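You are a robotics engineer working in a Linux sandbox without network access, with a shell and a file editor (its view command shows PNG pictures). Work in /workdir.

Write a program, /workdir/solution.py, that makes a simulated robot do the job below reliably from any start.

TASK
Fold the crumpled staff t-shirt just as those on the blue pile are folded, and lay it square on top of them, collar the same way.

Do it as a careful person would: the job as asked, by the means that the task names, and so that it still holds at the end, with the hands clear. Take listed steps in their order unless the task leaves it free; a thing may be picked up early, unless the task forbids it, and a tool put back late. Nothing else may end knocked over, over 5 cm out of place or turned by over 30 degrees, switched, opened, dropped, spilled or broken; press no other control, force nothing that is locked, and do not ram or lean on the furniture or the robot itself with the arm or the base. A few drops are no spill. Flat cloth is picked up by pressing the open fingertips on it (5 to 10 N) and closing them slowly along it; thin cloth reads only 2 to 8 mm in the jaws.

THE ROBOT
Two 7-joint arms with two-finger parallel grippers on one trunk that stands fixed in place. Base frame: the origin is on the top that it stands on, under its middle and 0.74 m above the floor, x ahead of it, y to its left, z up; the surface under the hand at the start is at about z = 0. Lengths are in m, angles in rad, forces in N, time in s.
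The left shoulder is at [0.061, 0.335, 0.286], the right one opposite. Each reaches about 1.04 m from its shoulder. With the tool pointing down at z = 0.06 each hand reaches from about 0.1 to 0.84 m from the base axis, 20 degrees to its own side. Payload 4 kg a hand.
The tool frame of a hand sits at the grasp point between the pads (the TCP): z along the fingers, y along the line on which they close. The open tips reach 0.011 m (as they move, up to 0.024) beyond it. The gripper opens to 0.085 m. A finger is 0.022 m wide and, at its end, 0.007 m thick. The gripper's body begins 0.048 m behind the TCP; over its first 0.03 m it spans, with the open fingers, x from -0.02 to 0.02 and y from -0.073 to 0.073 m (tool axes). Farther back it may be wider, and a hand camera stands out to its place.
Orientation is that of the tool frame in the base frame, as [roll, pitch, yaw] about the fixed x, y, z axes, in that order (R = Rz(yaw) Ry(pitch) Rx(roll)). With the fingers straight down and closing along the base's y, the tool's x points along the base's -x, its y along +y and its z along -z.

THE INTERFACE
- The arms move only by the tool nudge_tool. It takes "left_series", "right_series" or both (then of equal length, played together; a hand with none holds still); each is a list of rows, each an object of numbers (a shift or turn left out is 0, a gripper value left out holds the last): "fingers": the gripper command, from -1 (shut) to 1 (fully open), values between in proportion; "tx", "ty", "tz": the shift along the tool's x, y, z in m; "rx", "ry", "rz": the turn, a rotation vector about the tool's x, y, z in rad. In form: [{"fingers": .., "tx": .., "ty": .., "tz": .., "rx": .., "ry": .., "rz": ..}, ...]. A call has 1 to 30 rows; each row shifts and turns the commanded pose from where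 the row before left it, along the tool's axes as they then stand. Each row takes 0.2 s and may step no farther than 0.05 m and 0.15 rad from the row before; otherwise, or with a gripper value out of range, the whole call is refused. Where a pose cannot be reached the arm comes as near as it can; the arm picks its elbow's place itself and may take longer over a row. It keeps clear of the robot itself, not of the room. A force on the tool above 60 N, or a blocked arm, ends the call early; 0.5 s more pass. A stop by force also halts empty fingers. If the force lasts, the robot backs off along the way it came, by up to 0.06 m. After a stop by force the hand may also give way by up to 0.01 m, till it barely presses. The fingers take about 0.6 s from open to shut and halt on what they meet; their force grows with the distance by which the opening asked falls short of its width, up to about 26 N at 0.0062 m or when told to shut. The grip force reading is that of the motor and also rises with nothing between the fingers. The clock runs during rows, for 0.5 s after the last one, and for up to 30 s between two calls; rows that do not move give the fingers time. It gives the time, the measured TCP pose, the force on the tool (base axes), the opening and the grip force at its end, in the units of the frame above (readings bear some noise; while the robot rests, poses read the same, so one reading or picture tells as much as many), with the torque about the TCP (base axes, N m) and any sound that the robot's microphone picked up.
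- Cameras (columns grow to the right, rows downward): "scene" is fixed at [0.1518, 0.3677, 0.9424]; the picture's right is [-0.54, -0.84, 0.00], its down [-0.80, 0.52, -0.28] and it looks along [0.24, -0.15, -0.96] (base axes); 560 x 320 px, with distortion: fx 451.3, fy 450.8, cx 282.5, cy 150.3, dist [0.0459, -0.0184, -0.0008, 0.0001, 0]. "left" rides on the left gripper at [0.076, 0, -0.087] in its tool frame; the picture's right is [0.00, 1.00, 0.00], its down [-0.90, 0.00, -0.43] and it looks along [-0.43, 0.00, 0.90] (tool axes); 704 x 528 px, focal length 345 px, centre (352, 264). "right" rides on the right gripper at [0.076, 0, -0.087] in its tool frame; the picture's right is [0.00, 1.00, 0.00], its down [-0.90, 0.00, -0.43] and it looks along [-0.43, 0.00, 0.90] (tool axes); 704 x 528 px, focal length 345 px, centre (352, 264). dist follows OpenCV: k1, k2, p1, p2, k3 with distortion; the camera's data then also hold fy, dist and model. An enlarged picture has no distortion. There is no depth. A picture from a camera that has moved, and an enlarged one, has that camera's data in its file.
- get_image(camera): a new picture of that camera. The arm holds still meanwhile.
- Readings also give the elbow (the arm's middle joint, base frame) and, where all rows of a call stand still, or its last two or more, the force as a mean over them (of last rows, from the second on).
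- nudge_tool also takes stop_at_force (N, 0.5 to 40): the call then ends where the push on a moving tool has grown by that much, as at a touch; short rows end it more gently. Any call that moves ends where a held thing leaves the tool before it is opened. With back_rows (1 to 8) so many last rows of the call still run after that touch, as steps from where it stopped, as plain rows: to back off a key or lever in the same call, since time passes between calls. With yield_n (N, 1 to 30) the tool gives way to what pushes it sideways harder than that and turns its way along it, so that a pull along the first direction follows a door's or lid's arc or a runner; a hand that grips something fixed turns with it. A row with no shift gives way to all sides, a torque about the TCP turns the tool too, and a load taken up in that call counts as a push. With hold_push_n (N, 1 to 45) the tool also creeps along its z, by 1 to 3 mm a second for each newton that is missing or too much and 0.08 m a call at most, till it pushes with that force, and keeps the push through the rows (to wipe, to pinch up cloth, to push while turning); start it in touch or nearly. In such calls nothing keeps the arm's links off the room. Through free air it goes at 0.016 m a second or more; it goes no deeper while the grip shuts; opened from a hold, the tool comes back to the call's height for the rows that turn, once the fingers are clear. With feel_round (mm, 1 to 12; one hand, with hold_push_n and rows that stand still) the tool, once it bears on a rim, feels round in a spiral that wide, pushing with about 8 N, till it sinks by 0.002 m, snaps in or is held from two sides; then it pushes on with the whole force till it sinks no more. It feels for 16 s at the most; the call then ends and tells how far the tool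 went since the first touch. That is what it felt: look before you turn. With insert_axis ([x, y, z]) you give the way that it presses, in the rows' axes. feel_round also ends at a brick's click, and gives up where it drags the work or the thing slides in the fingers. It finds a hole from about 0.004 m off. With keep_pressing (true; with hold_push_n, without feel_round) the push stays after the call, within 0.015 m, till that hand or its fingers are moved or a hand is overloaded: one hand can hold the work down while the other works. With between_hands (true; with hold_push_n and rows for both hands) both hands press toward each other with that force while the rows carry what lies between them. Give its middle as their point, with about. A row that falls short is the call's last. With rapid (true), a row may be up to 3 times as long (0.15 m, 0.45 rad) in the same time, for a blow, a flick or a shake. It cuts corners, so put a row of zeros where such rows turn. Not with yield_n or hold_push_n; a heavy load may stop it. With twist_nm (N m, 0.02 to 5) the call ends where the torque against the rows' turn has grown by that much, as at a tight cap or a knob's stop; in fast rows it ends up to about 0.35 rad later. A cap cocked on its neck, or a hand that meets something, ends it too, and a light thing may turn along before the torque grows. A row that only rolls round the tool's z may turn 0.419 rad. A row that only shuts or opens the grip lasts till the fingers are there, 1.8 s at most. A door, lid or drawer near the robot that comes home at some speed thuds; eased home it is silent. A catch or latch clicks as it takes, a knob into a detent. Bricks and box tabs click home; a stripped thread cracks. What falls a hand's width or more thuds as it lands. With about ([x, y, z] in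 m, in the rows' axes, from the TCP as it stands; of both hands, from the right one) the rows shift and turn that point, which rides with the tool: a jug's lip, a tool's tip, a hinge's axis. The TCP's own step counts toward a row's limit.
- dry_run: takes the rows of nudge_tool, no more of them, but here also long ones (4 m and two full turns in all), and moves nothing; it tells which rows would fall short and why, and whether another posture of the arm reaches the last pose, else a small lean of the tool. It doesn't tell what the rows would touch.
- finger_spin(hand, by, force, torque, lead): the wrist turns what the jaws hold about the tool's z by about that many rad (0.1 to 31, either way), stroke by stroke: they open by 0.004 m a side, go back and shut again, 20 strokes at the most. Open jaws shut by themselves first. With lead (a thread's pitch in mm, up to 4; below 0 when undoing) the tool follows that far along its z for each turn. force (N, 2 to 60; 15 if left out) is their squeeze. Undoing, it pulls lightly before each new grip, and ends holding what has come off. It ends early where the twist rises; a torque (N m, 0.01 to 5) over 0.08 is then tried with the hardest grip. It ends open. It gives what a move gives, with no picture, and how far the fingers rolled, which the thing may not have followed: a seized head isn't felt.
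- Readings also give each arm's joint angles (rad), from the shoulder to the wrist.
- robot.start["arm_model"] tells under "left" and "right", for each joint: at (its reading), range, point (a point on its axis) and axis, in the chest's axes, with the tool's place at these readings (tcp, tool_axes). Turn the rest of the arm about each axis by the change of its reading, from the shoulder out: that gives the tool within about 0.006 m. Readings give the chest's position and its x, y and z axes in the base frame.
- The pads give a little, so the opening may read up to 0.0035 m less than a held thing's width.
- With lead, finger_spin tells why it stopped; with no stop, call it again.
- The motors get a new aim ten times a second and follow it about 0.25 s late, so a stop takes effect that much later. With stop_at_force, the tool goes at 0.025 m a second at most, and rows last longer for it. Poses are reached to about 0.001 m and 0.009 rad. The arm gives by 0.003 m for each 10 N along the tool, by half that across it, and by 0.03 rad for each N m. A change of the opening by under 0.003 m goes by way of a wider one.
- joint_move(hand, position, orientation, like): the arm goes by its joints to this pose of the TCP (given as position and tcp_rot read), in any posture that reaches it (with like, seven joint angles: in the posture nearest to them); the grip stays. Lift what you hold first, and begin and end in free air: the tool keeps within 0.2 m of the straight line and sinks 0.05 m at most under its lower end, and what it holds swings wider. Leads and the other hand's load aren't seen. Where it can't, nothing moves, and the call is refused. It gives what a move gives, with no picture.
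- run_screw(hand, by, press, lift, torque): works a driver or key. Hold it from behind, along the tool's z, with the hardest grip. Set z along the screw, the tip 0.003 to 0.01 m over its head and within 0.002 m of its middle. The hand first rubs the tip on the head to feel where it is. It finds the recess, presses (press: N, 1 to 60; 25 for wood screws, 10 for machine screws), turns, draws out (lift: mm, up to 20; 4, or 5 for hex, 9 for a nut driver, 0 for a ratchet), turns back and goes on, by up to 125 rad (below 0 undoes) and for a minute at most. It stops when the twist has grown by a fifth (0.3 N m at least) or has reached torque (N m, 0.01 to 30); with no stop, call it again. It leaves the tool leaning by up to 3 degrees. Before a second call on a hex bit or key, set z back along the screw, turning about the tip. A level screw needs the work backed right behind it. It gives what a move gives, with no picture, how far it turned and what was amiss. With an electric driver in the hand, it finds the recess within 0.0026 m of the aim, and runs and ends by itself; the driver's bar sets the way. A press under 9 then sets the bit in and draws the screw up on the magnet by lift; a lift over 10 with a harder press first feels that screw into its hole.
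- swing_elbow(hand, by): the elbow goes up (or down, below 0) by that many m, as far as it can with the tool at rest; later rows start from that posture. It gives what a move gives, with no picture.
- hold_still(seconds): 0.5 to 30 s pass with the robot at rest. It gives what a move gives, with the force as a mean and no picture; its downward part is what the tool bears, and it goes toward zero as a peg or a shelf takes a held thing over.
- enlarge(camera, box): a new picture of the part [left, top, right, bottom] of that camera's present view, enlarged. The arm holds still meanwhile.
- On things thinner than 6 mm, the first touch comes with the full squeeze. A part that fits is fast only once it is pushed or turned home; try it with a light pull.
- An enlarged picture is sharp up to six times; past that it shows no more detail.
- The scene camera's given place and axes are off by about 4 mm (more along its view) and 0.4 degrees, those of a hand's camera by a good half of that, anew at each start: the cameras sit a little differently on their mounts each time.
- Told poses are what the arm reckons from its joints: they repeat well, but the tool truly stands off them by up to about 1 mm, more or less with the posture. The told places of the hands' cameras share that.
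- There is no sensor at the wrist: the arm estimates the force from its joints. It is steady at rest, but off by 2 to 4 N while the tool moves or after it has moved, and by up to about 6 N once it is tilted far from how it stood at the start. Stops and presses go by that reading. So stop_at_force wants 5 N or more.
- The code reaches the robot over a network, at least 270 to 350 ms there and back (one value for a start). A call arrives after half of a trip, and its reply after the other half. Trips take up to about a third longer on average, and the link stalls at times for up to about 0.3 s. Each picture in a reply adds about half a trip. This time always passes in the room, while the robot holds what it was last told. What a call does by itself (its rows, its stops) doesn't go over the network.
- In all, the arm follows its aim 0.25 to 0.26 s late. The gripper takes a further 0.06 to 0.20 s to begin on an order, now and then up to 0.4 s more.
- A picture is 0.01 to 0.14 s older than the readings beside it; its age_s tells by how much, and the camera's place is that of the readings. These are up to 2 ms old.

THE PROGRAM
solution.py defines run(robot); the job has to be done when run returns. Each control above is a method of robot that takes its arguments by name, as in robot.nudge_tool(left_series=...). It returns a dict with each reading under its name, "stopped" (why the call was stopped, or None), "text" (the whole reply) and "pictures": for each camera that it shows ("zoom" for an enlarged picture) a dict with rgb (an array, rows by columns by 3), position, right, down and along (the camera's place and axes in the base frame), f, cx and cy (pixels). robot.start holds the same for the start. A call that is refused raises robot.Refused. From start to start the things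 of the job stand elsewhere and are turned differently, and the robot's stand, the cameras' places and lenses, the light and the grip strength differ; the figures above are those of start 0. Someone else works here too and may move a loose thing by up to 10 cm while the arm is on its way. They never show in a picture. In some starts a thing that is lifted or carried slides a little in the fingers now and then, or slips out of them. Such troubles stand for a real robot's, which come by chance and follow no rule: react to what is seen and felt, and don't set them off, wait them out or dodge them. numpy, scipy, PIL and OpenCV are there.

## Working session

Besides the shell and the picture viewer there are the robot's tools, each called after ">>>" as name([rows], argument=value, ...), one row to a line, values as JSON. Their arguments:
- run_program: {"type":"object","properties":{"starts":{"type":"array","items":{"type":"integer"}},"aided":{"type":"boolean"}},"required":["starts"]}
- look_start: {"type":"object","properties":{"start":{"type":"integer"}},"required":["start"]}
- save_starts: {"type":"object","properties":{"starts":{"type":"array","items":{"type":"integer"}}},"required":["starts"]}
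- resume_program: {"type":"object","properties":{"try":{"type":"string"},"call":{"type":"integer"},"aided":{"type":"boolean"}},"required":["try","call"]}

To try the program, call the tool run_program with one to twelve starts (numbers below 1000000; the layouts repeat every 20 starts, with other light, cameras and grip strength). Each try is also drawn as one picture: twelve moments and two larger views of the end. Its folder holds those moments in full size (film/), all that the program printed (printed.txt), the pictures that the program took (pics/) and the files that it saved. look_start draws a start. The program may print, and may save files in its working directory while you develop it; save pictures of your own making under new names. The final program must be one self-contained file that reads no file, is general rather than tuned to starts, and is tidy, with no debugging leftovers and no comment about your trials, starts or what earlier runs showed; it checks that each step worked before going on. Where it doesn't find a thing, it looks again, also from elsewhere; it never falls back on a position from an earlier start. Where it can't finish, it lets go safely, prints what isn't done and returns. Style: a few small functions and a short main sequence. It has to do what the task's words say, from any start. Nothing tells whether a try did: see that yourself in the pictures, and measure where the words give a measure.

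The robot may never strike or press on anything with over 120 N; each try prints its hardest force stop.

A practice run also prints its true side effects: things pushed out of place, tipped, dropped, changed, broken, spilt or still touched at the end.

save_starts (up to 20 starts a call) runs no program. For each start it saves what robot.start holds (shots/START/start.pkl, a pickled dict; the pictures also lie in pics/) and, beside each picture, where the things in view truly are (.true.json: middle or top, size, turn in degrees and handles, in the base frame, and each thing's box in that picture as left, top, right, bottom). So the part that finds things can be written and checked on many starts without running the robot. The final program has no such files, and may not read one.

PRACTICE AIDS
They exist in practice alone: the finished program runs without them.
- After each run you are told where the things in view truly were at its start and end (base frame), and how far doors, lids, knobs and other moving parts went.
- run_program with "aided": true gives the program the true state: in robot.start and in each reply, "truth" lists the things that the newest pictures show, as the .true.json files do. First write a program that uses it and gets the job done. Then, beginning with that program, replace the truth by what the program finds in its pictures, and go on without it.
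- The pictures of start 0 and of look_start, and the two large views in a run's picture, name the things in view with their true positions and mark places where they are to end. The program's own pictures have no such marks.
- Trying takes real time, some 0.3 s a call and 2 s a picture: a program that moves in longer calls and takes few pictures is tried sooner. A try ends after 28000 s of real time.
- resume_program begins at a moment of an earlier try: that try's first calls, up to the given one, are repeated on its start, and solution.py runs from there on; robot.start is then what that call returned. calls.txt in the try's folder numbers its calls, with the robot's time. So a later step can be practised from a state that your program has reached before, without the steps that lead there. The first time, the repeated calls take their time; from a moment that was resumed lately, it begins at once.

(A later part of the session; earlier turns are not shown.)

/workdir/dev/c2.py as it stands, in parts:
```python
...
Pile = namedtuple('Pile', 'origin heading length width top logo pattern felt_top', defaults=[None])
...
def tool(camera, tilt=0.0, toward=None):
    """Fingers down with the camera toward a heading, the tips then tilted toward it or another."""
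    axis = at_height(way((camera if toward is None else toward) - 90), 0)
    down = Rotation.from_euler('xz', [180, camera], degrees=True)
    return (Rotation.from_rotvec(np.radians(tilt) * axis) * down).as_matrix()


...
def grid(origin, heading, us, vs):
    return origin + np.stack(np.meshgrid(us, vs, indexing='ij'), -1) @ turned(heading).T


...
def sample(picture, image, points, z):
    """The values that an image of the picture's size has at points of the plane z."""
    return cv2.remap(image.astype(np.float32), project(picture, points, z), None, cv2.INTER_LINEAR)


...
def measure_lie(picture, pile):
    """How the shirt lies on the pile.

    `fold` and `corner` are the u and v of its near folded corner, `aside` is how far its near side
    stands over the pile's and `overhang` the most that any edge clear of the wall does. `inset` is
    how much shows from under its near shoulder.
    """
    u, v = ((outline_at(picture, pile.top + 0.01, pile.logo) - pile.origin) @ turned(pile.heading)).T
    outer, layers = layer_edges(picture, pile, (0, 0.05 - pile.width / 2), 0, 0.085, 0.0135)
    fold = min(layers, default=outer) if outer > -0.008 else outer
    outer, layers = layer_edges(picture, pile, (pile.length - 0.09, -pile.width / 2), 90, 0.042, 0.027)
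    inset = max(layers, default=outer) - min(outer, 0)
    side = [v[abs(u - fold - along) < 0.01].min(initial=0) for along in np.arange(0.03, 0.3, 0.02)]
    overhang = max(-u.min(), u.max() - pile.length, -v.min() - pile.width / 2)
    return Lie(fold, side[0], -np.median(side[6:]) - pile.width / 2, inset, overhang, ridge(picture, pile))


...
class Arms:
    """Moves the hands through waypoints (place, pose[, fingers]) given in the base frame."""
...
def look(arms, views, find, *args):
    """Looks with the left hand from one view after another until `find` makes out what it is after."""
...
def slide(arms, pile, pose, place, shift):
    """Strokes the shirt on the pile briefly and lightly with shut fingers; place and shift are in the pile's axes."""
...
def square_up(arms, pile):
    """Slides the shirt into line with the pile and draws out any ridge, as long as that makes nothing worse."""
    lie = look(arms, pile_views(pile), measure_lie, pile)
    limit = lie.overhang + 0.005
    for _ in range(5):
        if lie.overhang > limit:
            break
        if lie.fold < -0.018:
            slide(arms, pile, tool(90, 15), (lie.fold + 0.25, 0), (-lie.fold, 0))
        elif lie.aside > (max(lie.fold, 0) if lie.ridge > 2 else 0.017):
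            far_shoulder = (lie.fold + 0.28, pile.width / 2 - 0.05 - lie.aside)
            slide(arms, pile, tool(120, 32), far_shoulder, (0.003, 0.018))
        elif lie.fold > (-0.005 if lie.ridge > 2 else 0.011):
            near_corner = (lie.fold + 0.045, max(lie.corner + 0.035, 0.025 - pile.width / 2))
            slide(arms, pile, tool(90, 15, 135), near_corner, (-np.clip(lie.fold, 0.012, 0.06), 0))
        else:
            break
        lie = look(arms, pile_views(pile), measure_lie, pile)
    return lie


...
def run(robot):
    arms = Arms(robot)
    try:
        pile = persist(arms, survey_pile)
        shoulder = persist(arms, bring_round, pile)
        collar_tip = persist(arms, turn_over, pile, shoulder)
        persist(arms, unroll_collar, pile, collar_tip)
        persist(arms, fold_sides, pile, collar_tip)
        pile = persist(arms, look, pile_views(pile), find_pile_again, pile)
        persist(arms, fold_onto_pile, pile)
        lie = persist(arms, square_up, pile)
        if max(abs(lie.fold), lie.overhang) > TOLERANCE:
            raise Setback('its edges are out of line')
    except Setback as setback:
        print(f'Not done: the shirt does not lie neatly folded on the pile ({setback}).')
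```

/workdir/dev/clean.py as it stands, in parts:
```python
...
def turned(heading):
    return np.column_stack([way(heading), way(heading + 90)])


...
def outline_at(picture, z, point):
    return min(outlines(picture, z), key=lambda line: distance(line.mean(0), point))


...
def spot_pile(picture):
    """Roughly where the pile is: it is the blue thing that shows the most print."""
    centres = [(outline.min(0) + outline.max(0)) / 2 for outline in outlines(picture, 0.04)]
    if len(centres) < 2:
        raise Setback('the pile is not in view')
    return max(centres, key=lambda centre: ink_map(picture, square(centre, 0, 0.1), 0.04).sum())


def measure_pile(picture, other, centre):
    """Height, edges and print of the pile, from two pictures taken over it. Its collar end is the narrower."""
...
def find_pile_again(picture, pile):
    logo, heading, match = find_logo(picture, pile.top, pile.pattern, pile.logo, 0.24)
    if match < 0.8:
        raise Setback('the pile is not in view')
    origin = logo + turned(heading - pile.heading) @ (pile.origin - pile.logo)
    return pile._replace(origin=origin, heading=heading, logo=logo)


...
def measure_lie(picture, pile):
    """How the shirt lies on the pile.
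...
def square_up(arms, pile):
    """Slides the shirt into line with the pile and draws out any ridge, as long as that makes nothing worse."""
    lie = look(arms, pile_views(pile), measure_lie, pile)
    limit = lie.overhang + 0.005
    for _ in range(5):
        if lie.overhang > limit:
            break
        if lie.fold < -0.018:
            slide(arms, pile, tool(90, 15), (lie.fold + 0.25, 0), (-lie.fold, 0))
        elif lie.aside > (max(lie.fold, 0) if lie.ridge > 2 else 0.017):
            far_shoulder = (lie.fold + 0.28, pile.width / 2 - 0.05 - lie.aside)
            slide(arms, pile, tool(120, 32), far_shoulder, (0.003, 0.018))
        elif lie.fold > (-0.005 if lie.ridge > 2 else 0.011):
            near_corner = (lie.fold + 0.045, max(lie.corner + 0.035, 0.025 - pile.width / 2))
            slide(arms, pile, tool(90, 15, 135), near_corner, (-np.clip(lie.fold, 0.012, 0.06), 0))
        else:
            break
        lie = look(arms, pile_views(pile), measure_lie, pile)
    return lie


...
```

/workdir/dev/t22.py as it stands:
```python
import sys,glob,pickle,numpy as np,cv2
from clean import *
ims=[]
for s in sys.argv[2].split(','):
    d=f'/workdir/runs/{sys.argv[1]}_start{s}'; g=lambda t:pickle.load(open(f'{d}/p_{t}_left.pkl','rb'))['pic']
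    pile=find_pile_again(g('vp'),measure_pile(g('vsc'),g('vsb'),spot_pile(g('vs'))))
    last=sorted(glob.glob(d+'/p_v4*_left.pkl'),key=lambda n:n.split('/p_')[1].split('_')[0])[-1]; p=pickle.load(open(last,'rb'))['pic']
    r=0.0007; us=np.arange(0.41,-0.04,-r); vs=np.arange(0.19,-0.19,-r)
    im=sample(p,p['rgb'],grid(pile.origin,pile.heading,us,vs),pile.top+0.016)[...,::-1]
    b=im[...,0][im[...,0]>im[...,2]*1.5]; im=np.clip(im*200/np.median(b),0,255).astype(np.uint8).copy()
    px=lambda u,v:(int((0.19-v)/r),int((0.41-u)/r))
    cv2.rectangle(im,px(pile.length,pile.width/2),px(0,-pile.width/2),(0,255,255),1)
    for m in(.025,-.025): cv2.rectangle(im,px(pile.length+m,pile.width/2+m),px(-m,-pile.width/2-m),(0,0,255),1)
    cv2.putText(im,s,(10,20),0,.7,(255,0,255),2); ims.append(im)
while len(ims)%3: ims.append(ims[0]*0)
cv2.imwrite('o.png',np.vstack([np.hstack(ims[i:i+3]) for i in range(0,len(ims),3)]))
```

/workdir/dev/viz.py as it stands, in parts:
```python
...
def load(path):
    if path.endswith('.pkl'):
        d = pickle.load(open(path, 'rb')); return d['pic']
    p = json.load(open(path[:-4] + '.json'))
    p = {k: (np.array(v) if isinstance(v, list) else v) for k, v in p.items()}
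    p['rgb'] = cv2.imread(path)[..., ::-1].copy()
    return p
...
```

```bash
cd /workdir/dev; python3 - <<'E'
s=open('c2.py').read()
def rep(a,b):
    global s
    assert s.count(a)==1,(a,s.count(a)); s=s.replace(a,b)
rep("90, 0.042, 0.027)","90, 0.042, 0.032)")
rep("""    for _ in range(5):
        if lie.overhang > limit:""","""    for _ in range(7):
        if lie.overhang > limit:""")
rep("(-0.005 if lie.ridge > 2 else 0.011):","(-0.005 if lie.ridge > 2 else max(lie.inset, 0.011)):")
rep("""        else:
            break
        lie = look(""","""        elif lie.inset > 0.012:
            near_shoulder = (pile.length - 0.042, lie.inset + 0.025 - pile.width / 2)
            slide(arms, pile, tool(90, 15), near_shoulder, (0, -min(lie.inset, 0.025)))
        else:
            break
        lie = look(""")
rep("max(abs(lie.fold), lie.overhang) >","max(abs(lie.fold), lie.inset, lie.overhang) >")
open('c2.py','w').write(s)
E
tail -32 ../runs/048_start157/calls.txt | tr '\n' ';'; echo; cat mkres.py; grep -h -A3 feel_pile ../runs/04[2-6]*/log.txt | head -8 | cut -c1-150
```

```text
80 196.1 s nudge_tool;81 202.7 s nudge_tool;82 204.6 s nudge_tool;83 205.6 s nudge_tool;84 206.6 s nudge_tool;85 208.0 s nudge_tool;86 209.4 s nudge_tool;87 210.8 s nudge_tool;88 212.6 s nudge_tool;89 219.1 s nudge_tool;90 222.5 s nudge_tool;91 226.8 s nudge_tool;92 230.8 s nudge_tool;93 234.9 s nudge_tool;94 237.9 s nudge_tool;95 241.6 s nudge_tool;96 244.5 s nudge_tool;97 247.7 s nudge_tool;98 249.7 s nudge_tool;99 250.0 s get_image;100 253.4 s nudge_tool;101 255.8 s nudge_tool;102 258.2 s nudge_tool;103 258.5 s get_image;104 262.0 s nudge_tool;105 264.3 s nudge_tool;106 266.7 s nudge_tool;107 267.0 s get_image;108 270.4 s nudge_tool;109 272.8 s nudge_tool;110 275.2 s nudge_tool;111 275.5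 s get_image;
import sys,pickle,glob,re,numpy as np
from clean import *
P={}
for name in sys.argv[1].split(','):
    d=f'/workdir/runs/{name}'
    g=lambda t:pickle.load(open(glob.glob(f'{d}/p_{t}_*.pkl')[0],'rb'))['pic']
    pile=measure_pile(g('vsc'),g('vsb'),spot_pile(g('vs'))); pile=find_pile_again(g('vp'),pile)
    L=open(d+'/log.txt').read().split('\n'); t=float(re.search(r' t ([\d.]+) ',L[L.index('  pic v4')-1])[1])
    call=min((l.split() for l in open(d+'/calls.txt') if l[0].isdigit()),key=lambda w:abs(float(w[1])-t))[0]
    print(name,'call',call,t)
    P[t]=f'Pile(np.array({pile.origin.tolist()}), {float(pile.heading)}, {pile.length}, {pile.width}, {float(pile.top)}, np.array({pile.logo.tolist()}), None, 0.0343)'
body=open(sys.argv[2]).read() if len(sys.argv)>2 else ''
open('/workdir/solution.py','w').write(open('clean.py').read()+open('tail2.py').read()+body+f'''
PILES = {P}
def run(robot):
    arms = Arms(robot)
    print(np.array(square_up(arms, eval(PILES[min(PILES, key=lambda t: abs(t - robot.start['t']))]))))
''')
  [feel_pile/survey_pile] real 35 t 28.0 | l [0.0826, 0.6902, 0.0744] F [-0.3, -2.0, -1.4] o 0.0 q [-1.0, 0.5, 0.5, 2.3, 0.0, 0.3, -0.2] 
  [press/feel_pile] real 38 t 29.4 | l [0.0811, 0.6916, 0.0673] F [-0.2, -0.6, -0.1] o 0.0 q [-1.0, 0.5, 0.5, 2.3, 0.0, 0.3, -0.2] 
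  [press/feel_pile] real 41 t 30.9 | l [0.0806, 0.6923, 0.0625] F [1.3, -2.4, 5.4] o 0.0 q [-1.0, 0.5, 0.4, 2.3, 0.0, 0.2, -0.2] 
  [feel_pile/survey_pile] real 46 t 32.8 | l [0.0817, 0.6896, 0.2741] F [1.1, -0.6, 1.1] o 0.0 q [-1.1, 0.0, 0.5, 2.0, 0.0, 0.9, -0.1] 
  [repose/bring_round] real 51 t 36.1 | l [0.4801, 0.4398, 0.4401] F [-1.5, -0.6, -0.7] o 0.0 q [-0.3, 0.3, -0.0, 1.1, -0.0, 1.7, 0.3] 
  [look/bring_round] real 54 t 37.4 | l [0.48, 0.4399, 0.4401] F [0.4, -0.3, 0.3] o 0.0851 q [-0.3, 0.3, -0.0, 1.1, -0.0, 1.7, 0.3] 
  pic v0
--
```

```bash
cd /workdir/dev; cat > mk2.py <<'E'
import pickle,numpy as np
from c2 import *
R={s:Pile(*p) for s,p,P in pickle.load(open('/tmp/fin.pkl','rb'))}; pile=R['157']
open('/workdir/solution.py','w').write(open('c2.py').read()+open('tail2.py').read()+f'''
def run(robot):
    arms = Arms(robot)
    pile = Pile(np.array({pile.origin.tolist()}), {float(pile.heading)}, {pile.length}, {pile.width}, {float(pile.top)}, np.array({pile.logo.tolist()}), None, 0.0343)
    print(np.array(square_up(arms, pile)))
''')
E
python3 mk2.py; python3 -c "import ast;ast.parse(open('../solution.py').read())"; tail -5 ../solution.py
```

```text
def run(robot):
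    arms = Arms(robot)
    pile = Pile(np.array([0.014854598509081163, 0.8007447550967497]), 0.0, 0.3529335856437683, 0.285396933555603, 0.034347704825761195, np.array([0.14443706649249927, 0.8043517705175239]), None, 0.0343)
    print(np.array(square_up(arms, pile)))
```

>>> resume_program(try="048_start157", call=107)

```text
start 157: the program ran to its end; ended at 286 s after 10 calls; force stops 0; side effects: none; picture: runs/049_start157/film.png
truly, at the start (base frame, m): crumpled staff t-shirt middle [0.262, 0.469, 0.021], its own corners (two of the hem, then the upper outer ends) [[0.158, 0.569, 0.002], [0.142, 0.437, 0.001], [0.151, 0.584, 0.025], [0.35, 0.473, 0.027]], the middle of its top edge [0.473, 0.557, 0.002], 27% lying open; folded staff t-shirt middle [0.195, 0.802, 0.029], turned -89.0 degrees; folded staff t-shirt middle [0.201, 0.794, 0.009], turned -91.0 degrees
truly, at the end (base frame, m): crumpled staff t-shirt middle [0.178, 0.811, 0.052], its own corners (two of the hem, then the upper outer ends) [[0.297, 0.886, 0.053], [0.311, 0.7, 0.043], [0.235, 0.879, 0.065], [0.245, 0.78, 0.044]], the middle of its top edge [0.361, 0.793, 0.041], 28% lying open; folded staff t-shirt middle [0.193, 0.804, 0.029], turned -88.0 degrees; folded staff t-shirt middle [0.201, 0.795, 0.009], turned -91.0 degrees
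[ 0.0072 -0.1332  0.002   0.0095  0.014   1.4592]
```

```bash
cd /workdir/dev; grep -E "^top" ../runs/049_start157/log.txt; cp c2.py clean.py; cp c2.py old/clean_050.py; cp c2.py ../solution.py; awk 'length>120' c2.py; python3 - <<'E'
import pickle,glob,numpy as np,cv2
from c2 import *
R={s:Pile(*p) for s,p,P in pickle.load(open('/tmp/fin.pkl','rb'))}; pile=R['157']; ims=[]
for n in sorted(glob.glob('/workdir/runs/049_start157/p_v4*_left.pkl'),key=lambda n:n.split('/p_')[1].split('_')[0]):
    p=pickle.load(open(n,'rb'))['pic']; r=0.0007
    im=sample(p,p['rgb'],grid(pile.origin,pile.heading,np.arange(0.41,-0.04,-r),np.arange(0.19,-0.19,-r)),pile.top+0.016)[...,::-1]
    b=im[...,0][im[...,0]>im[...,2]*1.5]; ims.append(np.clip(im*200/np.median(b),0,255).astype(np.uint8))
cv2.imwrite('o.png',np.hstack(ims))
E
```

```text
top [ 0.013  -0.1327  0.0021  0.0189  0.0149  0.8459] over
top [ 0.013  -0.1334  0.0033  0.0078  0.0143  2.9955] over
top [ 0.0072 -0.1332  0.002   0.0095  0.014   1.4592] over
```

View /workdir/dev/o.png

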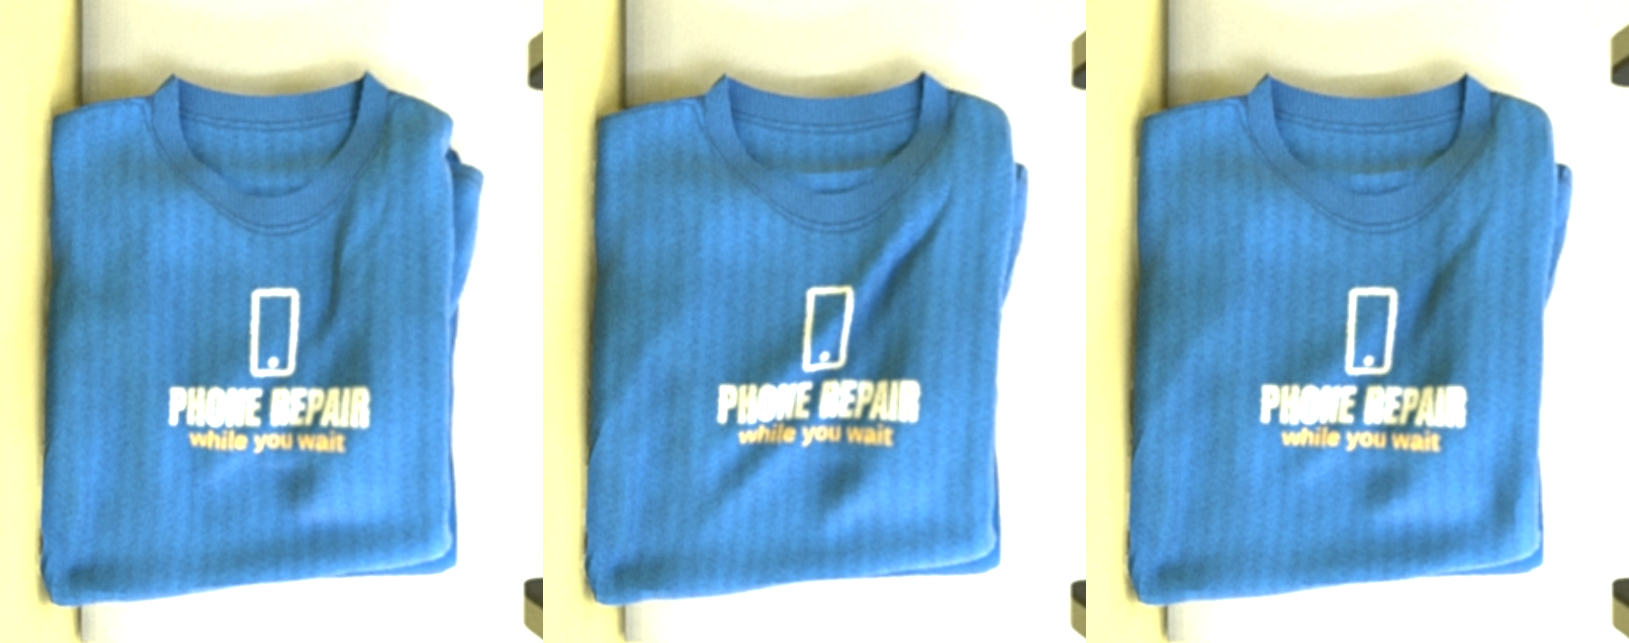

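>>> run_program(starts=[168,169,170,171,172,173,174,175,176,177])

```text
start 168: the program ran to its end; ended at 253 s after 102 calls; force stops 0; side effects: none; picture: runs/050_start168/film.png
truly, at the start (base frame, m): crumpled staff t-shirt middle [0.29, 0.446, 0.021], its own corners (two of the hem, then the upper outer ends) [[0.204, 0.563, 0.002], [0.166, 0.435, 0.001], [0.2, 0.578, 0.025], [0.377, 0.435, 0.027]], the middle of its top edge [0.513, 0.497, 0.002], 27% lying open
truly, at the end (base frame, m): crumpled staff t-shirt middle [0.188, 0.799, 0.051], its own corners (two of the hem, then the upper outer ends) [[0.335, 0.863, 0.052], [0.299, 0.727, 0.049], [0.238, 0.872, 0.056], [0.247, 0.758, 0.049]], the middle of its top edge [0.356, 0.794, 0.041], 28% lying open; folded staff t-shirt middle [0.195, 0.802, 0.029], turned -89.0 degrees; folded staff t-shirt middle [0.201, 0.794, 0.009], turned -91.0 degrees

start 169: the program ran to its end; ended at 241 s after 95 calls; force stops 0; side effects: none; picture: runs/050_start169/film.png
truly, at the start (base frame, m): crumpled staff t-shirt middle [0.3, 0.448, 0.021], its own corners (two of the hem, then the upper outer ends) [[0.204, 0.557, 0.002], [0.177, 0.426, 0.001], [0.199, 0.572, 0.025], [0.388, 0.444, 0.027]], the middle of its top edge [0.517, 0.518, 0.002], 26% lying open
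truly, at the end (base frame, m): crumpled staff t-shirt middle [0.181, 0.806, 0.051], its own corners (two of the hem, then the upper outer ends) [[0.298, 0.894, 0.049], [0.31, 0.731, 0.046], [0.239, 0.872, 0.053], [0.255, 0.749, 0.056]], the middle of its top edge [0.366, 0.807, 0.041], 28% lying open; folded staff t-shirt middle [0.195, 0.802, 0.029], turned -89.0 degrees; folded staff t-shirt middle [0.201, 0.794, 0.009], turned -91.0 degrees

start 170: the program ran to its end; ended at 288 s after 117 calls; force stops 0; side effects: none; picture: runs/050_start170/film.png
truly, at the start (base frame, m): crumpled staff t-shirt middle [0.279, 0.462, 0.021], its own corners (two of the hem, then the upper outer ends) [[0.176, 0.563, 0.002], [0.158, 0.432, 0.001], [0.169, 0.578, 0.025], [0.367, 0.465, 0.027]], the middle of its top edge [0.491, 0.548, 0.002], 27% lying open
truly, at the end (base frame, m): crumpled staff t-shirt middle [0.182, 0.807, 0.052], its own corners (two of the hem, then the upper outer ends) [[0.295, 0.881, 0.049], [0.298, 0.722, 0.05], [0.24, 0.868, 0.053], [0.257, 0.767, 0.045]], the middle of its top edge [0.364, 0.807, 0.041], 28% lying open; folded staff t-shirt middle [0.193, 0.804, 0.029], turned -88.0 degrees; folded staff t-shirt middle [0.201, 0.795, 0.009], turned -91.0 degrees

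start 171: the program ran to its end; ended at 297 s after 119 calls; force stops 0; side effects: none; picture: runs/050_start171/film.png
truly, at the start (base frame, m): crumpled staff t-shirt middle [0.264, 0.445, 0.021], its own corners (two of the hem, then the upper outer ends) [[0.173, 0.557, 0.002], [0.141, 0.428, 0.001], [0.168, 0.573, 0.025], [0.353, 0.439, 0.027]], the middle of its top edge [0.485, 0.508, 0.002], 26% lying open; folded staff t-shirt middle [0.195, 0.802, 0.029], turned -89.0 degrees; folded staff t-shirt middle [0.201, 0.794, 0.009], turned -91.0 degrees
truly, at the end (base frame, m): crumpled staff t-shirt middle [0.186, 0.805, 0.05], its own corners (two of the hem, then the upper outer ends) [[0.313, 0.875, 0.047], [0.313, 0.662, 0.051], [0.215, 0.86, 0.056], [0.273, 0.744, 0.044]], the middle of its top edge [0.372, 0.818, 0.041], 30% lying open; folded staff t-shirt middle [0.194, 0.802, 0.029], turned -89.0 degrees; folded staff t-shirt middle [0.201, 0.794, 0.009], turned -91.0 degrees
Not done: the shirt does not lie neatly folded on the pile (its edges are out of line).

start 172: the program ran to its end; ended at 271 s after 106 calls; force stops 0; side effects: none; picture: runs/050_start172/film.png
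truly, at the start (base frame, m): crumpled staff t-shirt middle [0.269, 0.48, 0.021], its own corners (two of the hem, then the upper outer ends) [[0.168, 0.584, 0.002], [0.148, 0.453, 0.001], [0.162, 0.599, 0.025], [0.357, 0.481, 0.027]], the middle of its top edge [0.483, 0.561, 0.002], 27% lying open; folded staff t-shirt middle [0.195, 0.802, 0.029], turned -89.0 degrees; folded staff t-shirt middle [0.201, 0.794, 0.009], turned -91.0 degrees
truly, at the end (base frame, m): crumpled staff t-shirt middle [0.184, 0.806, 0.052], its own corners (two of the hem, then the upper outer ends) [[0.31, 0.858, 0.046], [0.293, 0.686, 0.048], [0.244, 0.855, 0.064], [0.26, 0.752, 0.052]], the middle of its top edge [0.36, 0.822, 0.041], 28% lying open; folded staff t-shirt middle [0.195, 0.802, 0.029], turned -89.0 degrees; folded staff t-shirt middle [0.201, 0.794, 0.009], turned -91.0 degrees

start 173: the program ran to its end; ended at 288 s after 117 calls; force stops 0; side effects: none; picture: runs/050_start173/film.png
truly, at the start (base frame, m): crumpled staff t-shirt middle [0.268, 0.446, 0.022], its own corners (two of the hem, then the upper outer ends) [[0.164, 0.546, 0.002], [0.148, 0.414, 0.001], [0.157, 0.561, 0.025], [0.356, 0.45, 0.027]], the middle of its top edge [0.479, 0.534, 0.002], 27% lying open
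truly, at the end (base frame, m): crumpled staff t-shirt middle [0.181, 0.809, 0.052], its own corners (two of the hem, then the upper outer ends) [[0.291, 0.835, 0.06], [0.295, 0.757, 0.046], [0.252, 0.864, 0.058], [0.247, 0.77, 0.064]], the middle of its top edge [0.36, 0.806, 0.041], 27% lying open; folded staff t-shirt middle [0.192, 0.804, 0.029], turned -89.0 degrees; folded staff t-shirt middle [0.201, 0.795, 0.009], turned -91.0 degrees

start 174: the program ran to its end; ended at 241 s after 92 calls; force stops 0; side effects: none; picture: runs/050_start174/film.png
truly, at the start (base frame, m): crumpled staff t-shirt middle [0.295, 0.473, 0.021], its own corners (two of the hem, then the upper outer ends) [[0.196, 0.579, 0.002], [0.173, 0.448, 0.001], [0.191, 0.594, 0.025], [0.383, 0.472, 0.027]], the middle of its top edge [0.51, 0.549, 0.002], 27% lying open
truly, at the end (base frame, m): crumpled staff t-shirt middle [0.184, 0.799, 0.051], its own corners (two of the hem, then the upper outer ends) [[0.316, 0.863, 0.049], [0.313, 0.732, 0.047], [0.248, 0.863, 0.057], [0.246, 0.749, 0.051]], the middle of its top edge [0.365, 0.792, 0.041], 28% lying open; folded staff t-shirt middle [0.192, 0.804, 0.029], turned -88.0 degrees; folded staff t-shirt middle [0.201, 0.795, 0.009], turned -91.0 degrees

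start 175: the program ran to its end; ended at 297 s after 115 calls; force stops 0; side effects: none; picture: runs/050_start175/film.png
truly, at the start (base frame, m): crumpled staff t-shirt middle [0.279, 0.435, 0.021], its own corners (two of the hem, then the upper outer ends) [[0.199, 0.556, 0.002], [0.154, 0.43, 0.001], [0.196, 0.571, 0.025], [0.366, 0.42, 0.027]], the middle of its top edge [0.504, 0.475, 0.002], 27% lying open; folded staff t-shirt middle [0.195, 0.802, 0.029], turned -89.0 degrees; folded staff t-shirt middle [0.201, 0.794, 0.009], turned -91.0 degrees
truly, at the end (base frame, m): crumpled staff t-shirt middle [0.184, 0.813, 0.052], its own corners (two of the hem, then the upper outer ends) [[0.289, 0.92, 0.052], [0.3, 0.745, 0.047], [0.245, 0.875, 0.055], [0.273, 0.757, 0.055]], the middle of its top edge [0.369, 0.801, 0.041], 28% lying open; folded staff t-shirt middle [0.195, 0.802, 0.029], turned -89.0 degrees; folded staff t-shirt middle [0.201, 0.794, 0.009], turned -91.0 degrees

start 176: the program ran to its end; ended at 296 s after 118 calls; force stops 0; side effects: none; picture: runs/050_start176/film.png
truly, at the start (base frame, m): crumpled staff t-shirt middle [0.26, 0.445, 0.022], its own corners (two of the hem, then the upper outer ends) [[0.151, 0.54, 0.002], [0.142, 0.407, 0.001], [0.144, 0.554, 0.025], [0.348, 0.453, 0.027]], the middle of its top edge [0.467, 0.543, 0.002], 27% lying open; folded staff t-shirt middle [0.195, 0.802, 0.029], turned -89.0 degrees; folded staff t-shirt middle [0.201, 0.794, 0.009], turned -91.0 degrees
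truly, at the end (base frame, m): crumpled staff t-shirt middle [0.191, 0.795, 0.052], its own corners (two of the hem, then the upper outer ends) [[0.325, 0.866, 0.048], [0.345, 0.736, 0.05], [0.249, 0.823, 0.049], [0.259, 0.759, 0.047]], the middle of its top edge [0.363, 0.807, 0.041], 29% lying open; folded staff t-shirt middle [0.195, 0.802, 0.029], turned -89.0 degrees; folded staff t-shirt middle [0.201, 0.794, 0.009], turned -91.0 degrees

start 177: the program ran to its end; ended at 258 s after 101 calls; force stops 0; side effects: none; picture: runs/050_start177/film.png
truly, at the start (base frame, m): crumpled staff t-shirt middle [0.262, 0.469, 0.021], its own corners (two of the hem, then the upper outer ends) [[0.158, 0.569, 0.002], [0.142, 0.437, 0.001], [0.151, 0.584, 0.025], [0.35, 0.473, 0.027]], the middle of its top edge [0.473, 0.557, 0.002], 27% lying open
truly, at the end (base frame, m): crumpled staff t-shirt middle [0.173, 0.8, 0.052], its own corners (two of the hem, then the upper outer ends) [[0.289, 0.828, 0.05], [0.286, 0.711, 0.044], [0.23, 0.855, 0.056], [0.24, 0.745, 0.053]], the middle of its top edge [0.359, 0.8, 0.041], 28% lying open; folded staff t-shirt middle [0.191, 0.805, 0.029], turned -89.0 degrees; folded staff t-shirt middle [0.2, 0.796, 0.009], turned -91.0 degrees
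```

```bash
cd /workdir/dev; (python3 t22.py 050 168,169,170,171,172,173; cp o.png oa.png; python3 t22.py 050 174,175,176,177; cp o.png ob.png); cat > t27.py <<'E'
import glob,pickle,numpy as np
from clean import *
from multiprocessing import Pool
def one(d):
    g=lambda t:pickle.load(open(f'{d}/p_{t}_left.pkl','rb'))['pic']
    pile=find_pile_again(g('vp'),measure_pile(g('vsc'),g('vsb'),spot_pile(g('vs'))))
    names=sorted(glob.glob(d+'/p_v4*_left.pkl'),key=lambda n:n.split('/p_')[1].split('_')[0])
    return d[-3:]+'\n'+'\n'.join('   '+str(np.round(np.array(measure_lie(pickle.load(open(n,'rb'))['pic'],pile))*[1e3,1e3,1e3,1e3,1e3,1]).astype(int).tolist()) for n in names)
if __name__=='__main__': print('fold corner aside inset overhang ridge'); print('\n'.join(Pool(4).map(one,sorted(glob.glob('/workdir/runs/050_start*')))))
E
ls ../runs/050_start168 | head -20
```

```text
calls.txt
film
film.png
pics
printed.txt
solution.py
Traceback (most recent call last):
  File "/workdir/dev/t22.py", line 6, in <module>
    pile=find_pile_again(g('vp'),measure_pile(g('vsc'),g('vsb'),spot_pile(g('vs'))))
                         ~^^^^^^
  File "/workdir/dev/t22.py", line 5, in <lambda>
    d=f'/workdir/runs/{sys.argv[1]}_start{s}'; g=lambda t:pickle.load(open(f'{d}/p_{t}_left.pkl','rb'))['pic']
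                                                                      ~~~~^^^^^^^^^^^^^^^^^^^^^^^^^^^^
FileNotFoundError: [Errno 2] No such file or directory: '/workdir/runs/050_start168/p_vp_left.pkl'
Traceback (most recent call last):
  File "/workdir/dev/t22.py", line 6, in <module>
    pile=find_pile_again(g('vp'),measure_pile(g('vsc'),g('vsb'),spot_pile(g('vs'))))
                         ~^^^^^^
  File "/workdir/dev/t22.py", line 5, in <lambda>
    d=f'/workdir/runs/{sys.argv[1]}_start{s}'; g=lambda t:pickle.load(open(f'{d}/p_{t}_left.pkl','rb'))['pic']
                                                                      ~~~~^^^^^^^^^^^^^^^^^^^^^^^^^^^^
FileNotFoundError: [Errno 2] No such file or directory: '/workdir/runs/050_start174/p_vp_left.pkl'
```

```bash
cd /workdir/dev; cat ev.py; ls ../runs/050_start168/pics | head -50
```

```text
import sys,glob,json,pickle,re,numpy as np
from PIL import Image
from clean import *
for d in sorted(glob.glob(f'/workdir/runs/{sys.argv[1]}_start*'),key=lambda d:int(d.split('start')[1])):
    P=[]
    for f in sorted(glob.glob(d+'/pics/*_left.json'))[1:]:
        j=json.load(open(f)); p={k:np.array(v) if isinstance(v,list) else v for k,v in j.items()}
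        p['rgb']=np.array(Image.open(f[:-4]+'png').convert('RGB')); x,y,z=p['position']
        P.append(('p' if y>.7 and z>.4 else 't' if z>.4 else 'h',p))
    kinds=''.join(k for k,_ in P); ps=[i for i,k in enumerate(kinds) if k=='p']; T={'vs':0,'vsb':ps[0],'vsc':ps[1],'v0':ps[1]+1}
    hs=[i for i,k in enumerate(kinds) if k=='h']
    if len(hs)>1: T['v1']=hs[1]-1
    if len(ps)>2:
        T['vp']=ps[2]; T['v3']=ps[2]+1; T['v2']=ps[2]-2; T['v2a']=ps[2]-3
        for n,i in enumerate(ps[3:]): T['v4'+('','b','c','d','e','f','g','h','i')[n]]=i
    for t,i in T.items():
        if i<len(P): pickle.dump(dict(pic=P[i][1],truth=None),open(f'{d}/p_{t}_left.pkl','wb'))
    print('==',d.split('start')[1],kinds,open(d+'/printed.txt').read().strip()[:150])
    if len(ps)>3:
        g=lambda t:P[T[t]][1]
        pile=find_pile_again(g('vp'),measure_pile(g('vsc'),g('vsb'),spot_pile(g('vs'))))
        for i in ps[3:]: print('   ',np.round(np.array(measure_lie(P[i][1],pile))*[1e3,1e3,1e3,1e3,1],1))
000_left.json
000_left.png
000_right.json
000_right.png
000_scene.json
000_scene.png
006_left.json
006_left.png
009_left.json
009_left.png
011_left.json
011_left.png
023_left.json
023_left.png
025_left.json
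025_left.png
039_left.json
039_left.png
043_left.json
043_left.png
061_left.json
061_left.png
063_left.json
063_left.png
067_left.json
067_left.png
093_left.json
093_left.png
096_left.json
096_left.png
100_left.json
100_left.png
121_left.json
121_left.png
126_left.json
126_left.png
130_left.json
130_left.png
```

```bash
cd /workdir/dev; sed -i 's/    if len(ps)>3:/    if False:/' ev.py; timeout 60 python3 ev.py 050; timeout 40 python3 t22.py 050 168,169,170,171,172,173; cp o.png oa.png; timeout 40 python3 t22.py 050 174,175,176,177; cp o.png ob.png; timeout 50 python3 t27.py
```

```text
== 168 tppththtthpthppp 
== 169 tppththtthpthpp 
== 170 tppththtthpthpppppppp 
== 171 tppththtthpthpppppppp Not done: the shirt does not lie neatly folded on the pile (its edges are out of line).
== 172 tppththtthpthpppppp 
== 173 tppththtthpthpppp 
== 174 tppththtthpthpp 
== 175 tppththtthpthpppppppp 
== 176 tppththtthpthpppppppp 
== 177 tppththtthpthppp 
fold corner aside inset overhang ridge
168
   [15, -134, 3, 0, 8, 2]
   [12, -132, 3, 7, 12, 1]
   [11, -133, 3, 7, 13, 0]
169
   [6, -133, -2, 7, 18, 4]
   [6, -132, -2, 8, 18, 2]
170
   [22, -145, -9, 18, 18, 9]
   [17, -143, -7, 12, 18, 4]
   [15, -146, -8, 10, 16, 2]
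   [14, -146, -7, 8, 15, 1]
   [13, -145, -7, 4, 15, 1]
   [14, -145, -7, 4, 15, 1]
   [14, -145, -8, 4, 16, 1]
   [14, -144, -7, 4, 16, 1]
171
   [4, -150, 19, 0, 23, 1]
   [3, -150, 20, 0, 24, 1]
   [4, -150, 20, 7, 23, 0]
   [3, -149, 20, 14, 22, 0]
   [4, -148, 21, 19, 23, 0]
   [3, -146, 20, 21, 22, 0]
   [8, -146, 19, 23, 22, 0]
   [10, -147, 18, 29, 21, 0]
172
   [4, -130, 3, 20, 15, 3]
   [4, -130, 3, 18, 15, 1]
   [4, -130, 4, 14, 15, 2]
   [4, -130, 3, 13, 15, 1]
   [4, -130, 4, 13, 16, 1]
   [4, -131, 4, 12, 16, 1]
173
   [12, -132, -8, 6, 10, 6]
   [5, -132, -8, 6, 10, 4]
   [4, -130, -8, 6, 11, 3]
   [4, -132, -8, 5, 10, 2]
174
   [12, -137, 0, 0, 12, 3]
   [10, -136, 1, 0, 12, 1]
175
   [22, -133, -9, 28, 22, 4]
   [16, -133, -8, 26, 21, 2]
   [15, -133, -8, 24, 21, 1]
   [15, -133, -8, 18, 17, 4]
   [6, -133, -9, 16, 16, 1]
   [6, -133, -9, 12, 17, 3]
   [6, -132, -9, 12, 17, 1]
   [6, -133, -9, 8, 19, 3]
176
   [24, -163, 16, 0, 21, 6]
   [19, -161, 17, 0, 22, 2]
   [20, -161, 16, 0, 21, 1]
   [18, -160, 17, 0, 22, 1]
   [19, -160, 16, 0, 19, 0]
   [17, -160, 18, 0, 22, 0]
   [18, -161, 16, 0, 19, 0]
   [17, -160, 17, 0, 22, 0]
177
   [3, -135, 7, 0, 18, 6]
   [3, -135, 6, 0, 18, 5]
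   [2, -135, 5, 0, 18, 1]
```

View /workdir/dev/oa.png

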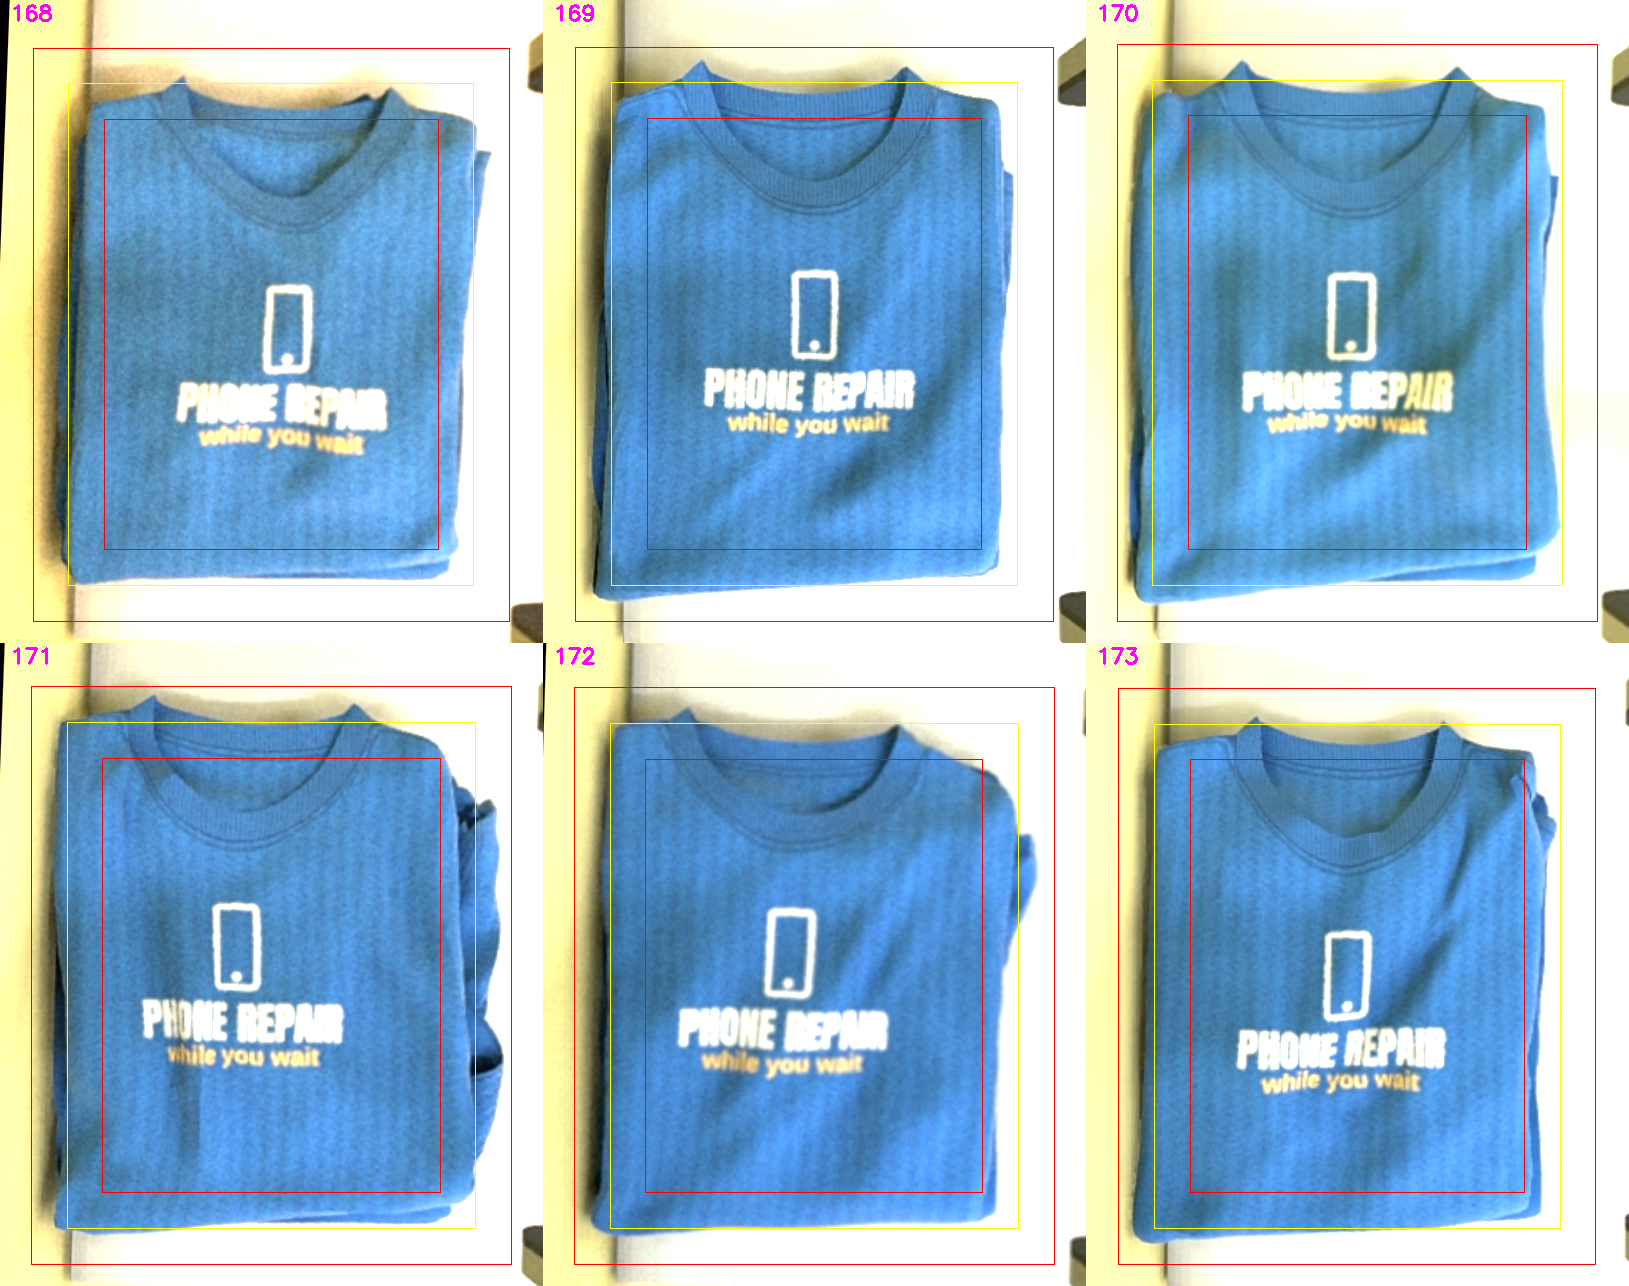

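View /workdir/dev/ob.png

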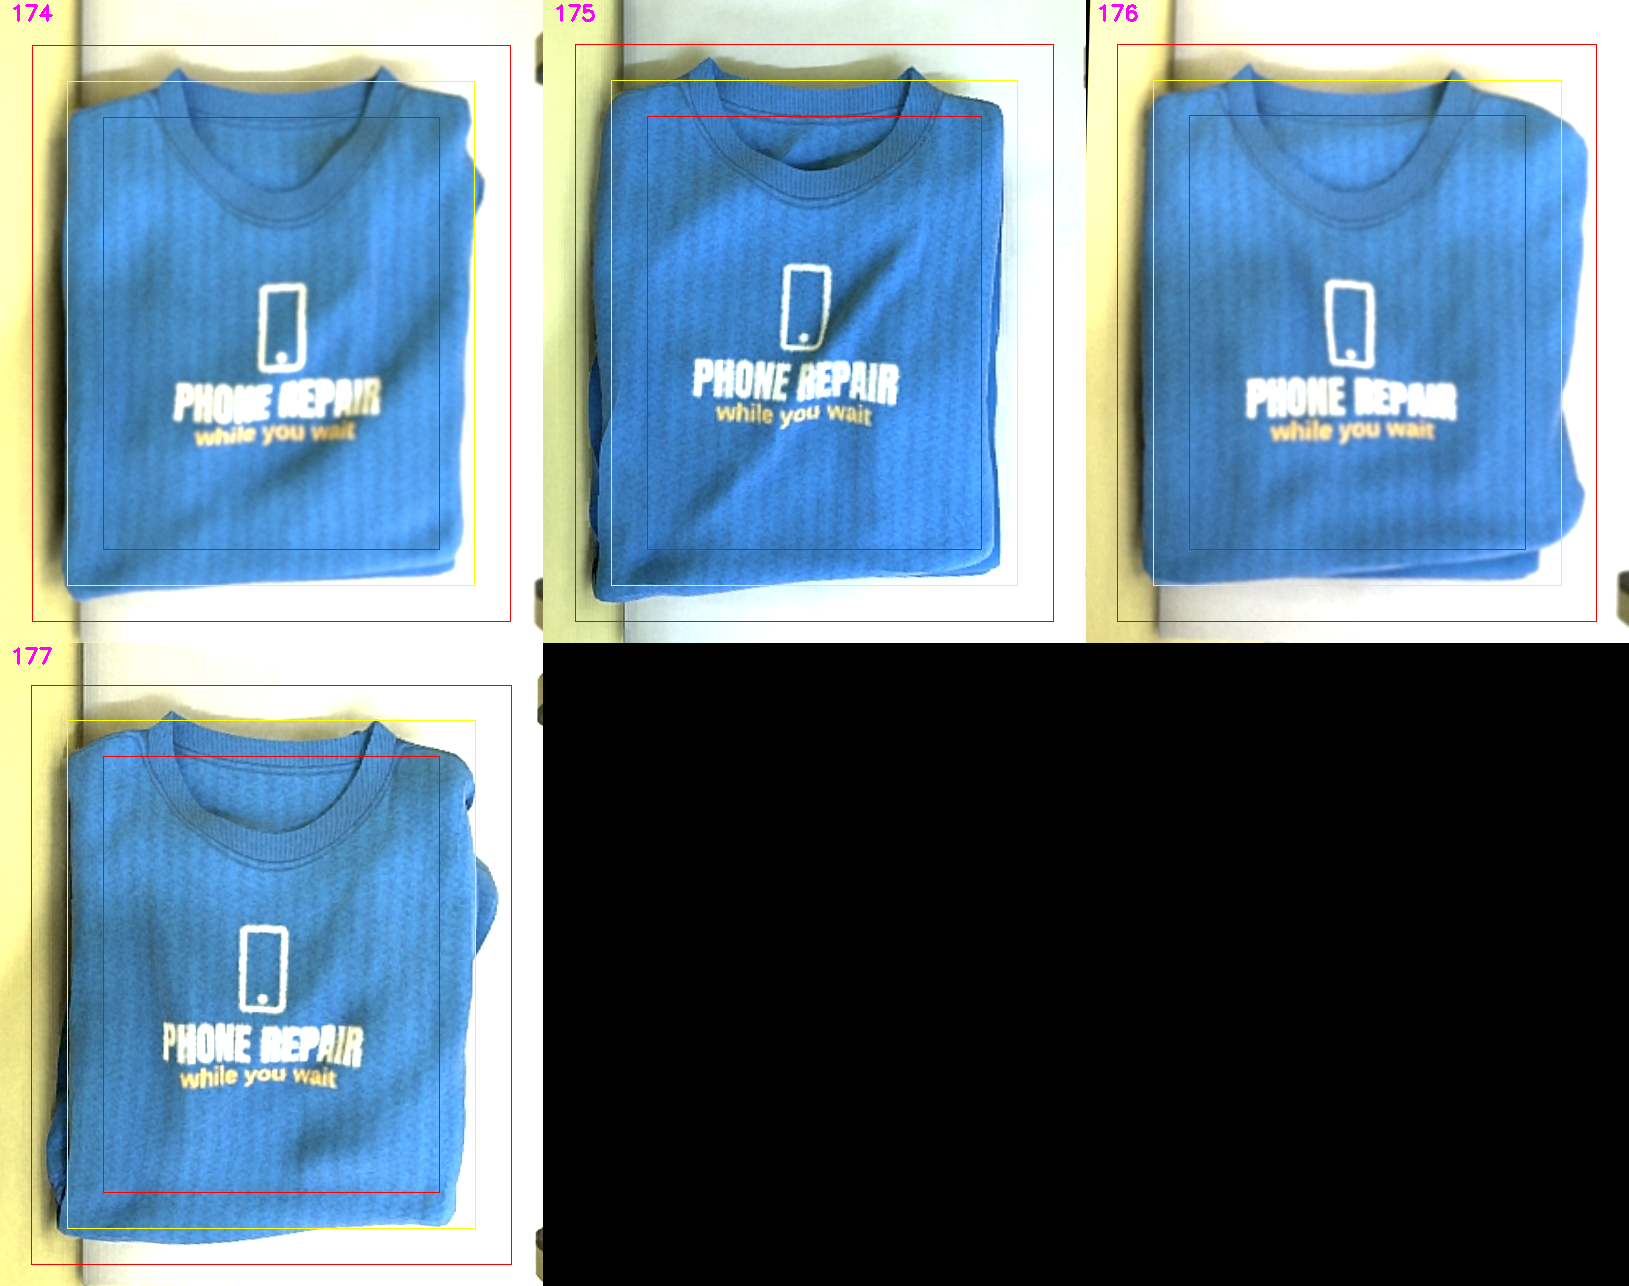

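```bash
cd /workdir/dev; python3 - <<'E'
s=open('clean.py').read()
a="elif lie.aside > (max(lie.fold, 0) if lie.ridge > 2 else 0.017):"
assert s.count(a)==1
open('c3.py','w').write(s.replace(a,"elif lie.inset < 0.005 and lie.aside > (max(lie.fold, 0) if lie.ridge > 2 else 0.017):"))
E
cat > t28.py <<'E'
import glob,pickle,numpy as np,cv2
from c3 import *
from multiprocessing import Pool
def one(d):
    g=lambda t:pickle.load(open(f'{d}/p_{t}_left.pkl','rb'))['pic']
    pile=find_pile_again(g('vp'),measure_pile(g('vsc'),g('vsb'),spot_pile(g('vs'))))
    P=[pickle.load(open(n,'rb'))['pic'] for n in sorted(glob.glob(d+'/p_v4*_left.pkl'),key=lambda n:n.split('/p_')[1].split('_')[0])]
    L=[measure_lie(p,pile) for p in P]
    changed=[k for k,l in enumerate(L) if l.inset>=.005 and l.aside>(max(l.fold,0) if l.ridge>2 else .017)]
    r=0.0005; im=sample(P[-1],P[-1]['rgb'],grid(pile.origin,pile.heading,np.arange(0.37,-0.02,-r),np.arange(-pile.width/2+0.06,-pile.width/2-0.04,-r)),pile.top+.012)[...,::-1]
    b=im[...,0][im[...,0]>im[...,2]*1.5]; im=np.clip(im*200/np.median(b),0,255).astype(np.uint8)[:780,:200].copy()
    for y in range(60,780,80):
        for m in range(-2,4): cv2.line(im,(120-20*m,y),(120-20*m,y+(14 if m==0 else 6)),(0,0,255),1)
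    cv2.putText(im,d[-3:],(5,20),0,.7,(255,0,255),2)
    u,v=((outline_at(P[-1],pile.top+.016,pile.logo)-pile.origin)@turned(pile.heading)).T
    return d[-3:],changed,round(1000*(np.ptp(v)-pile.width)),round(1000*(np.ptp(u)-pile.length)),im
if __name__=='__main__':
    R=Pool(4).map(one,sorted(glob.glob('/workdir/runs/050_start*')))
    for r in R: print(r[:4])
    cv2.imwrite('o.png',np.hstack([r[4] for r in R if r[0] in('168','171','172','174','176','177')]))
E
timeout 60 python3 t28.py
```

```text
('168', [], 18, 1)
('169', [], 9, 24)
('170', [], 14, 23)
('171', [2, 3, 4, 5, 6, 7], 27, 20)
('172', [], 25, 13)
('173', [], 10, 11)
('174', [], 9, 18)
('175', [], 5, 26)
('176', [], 26, 8)
('177', [], 29, 15)
```

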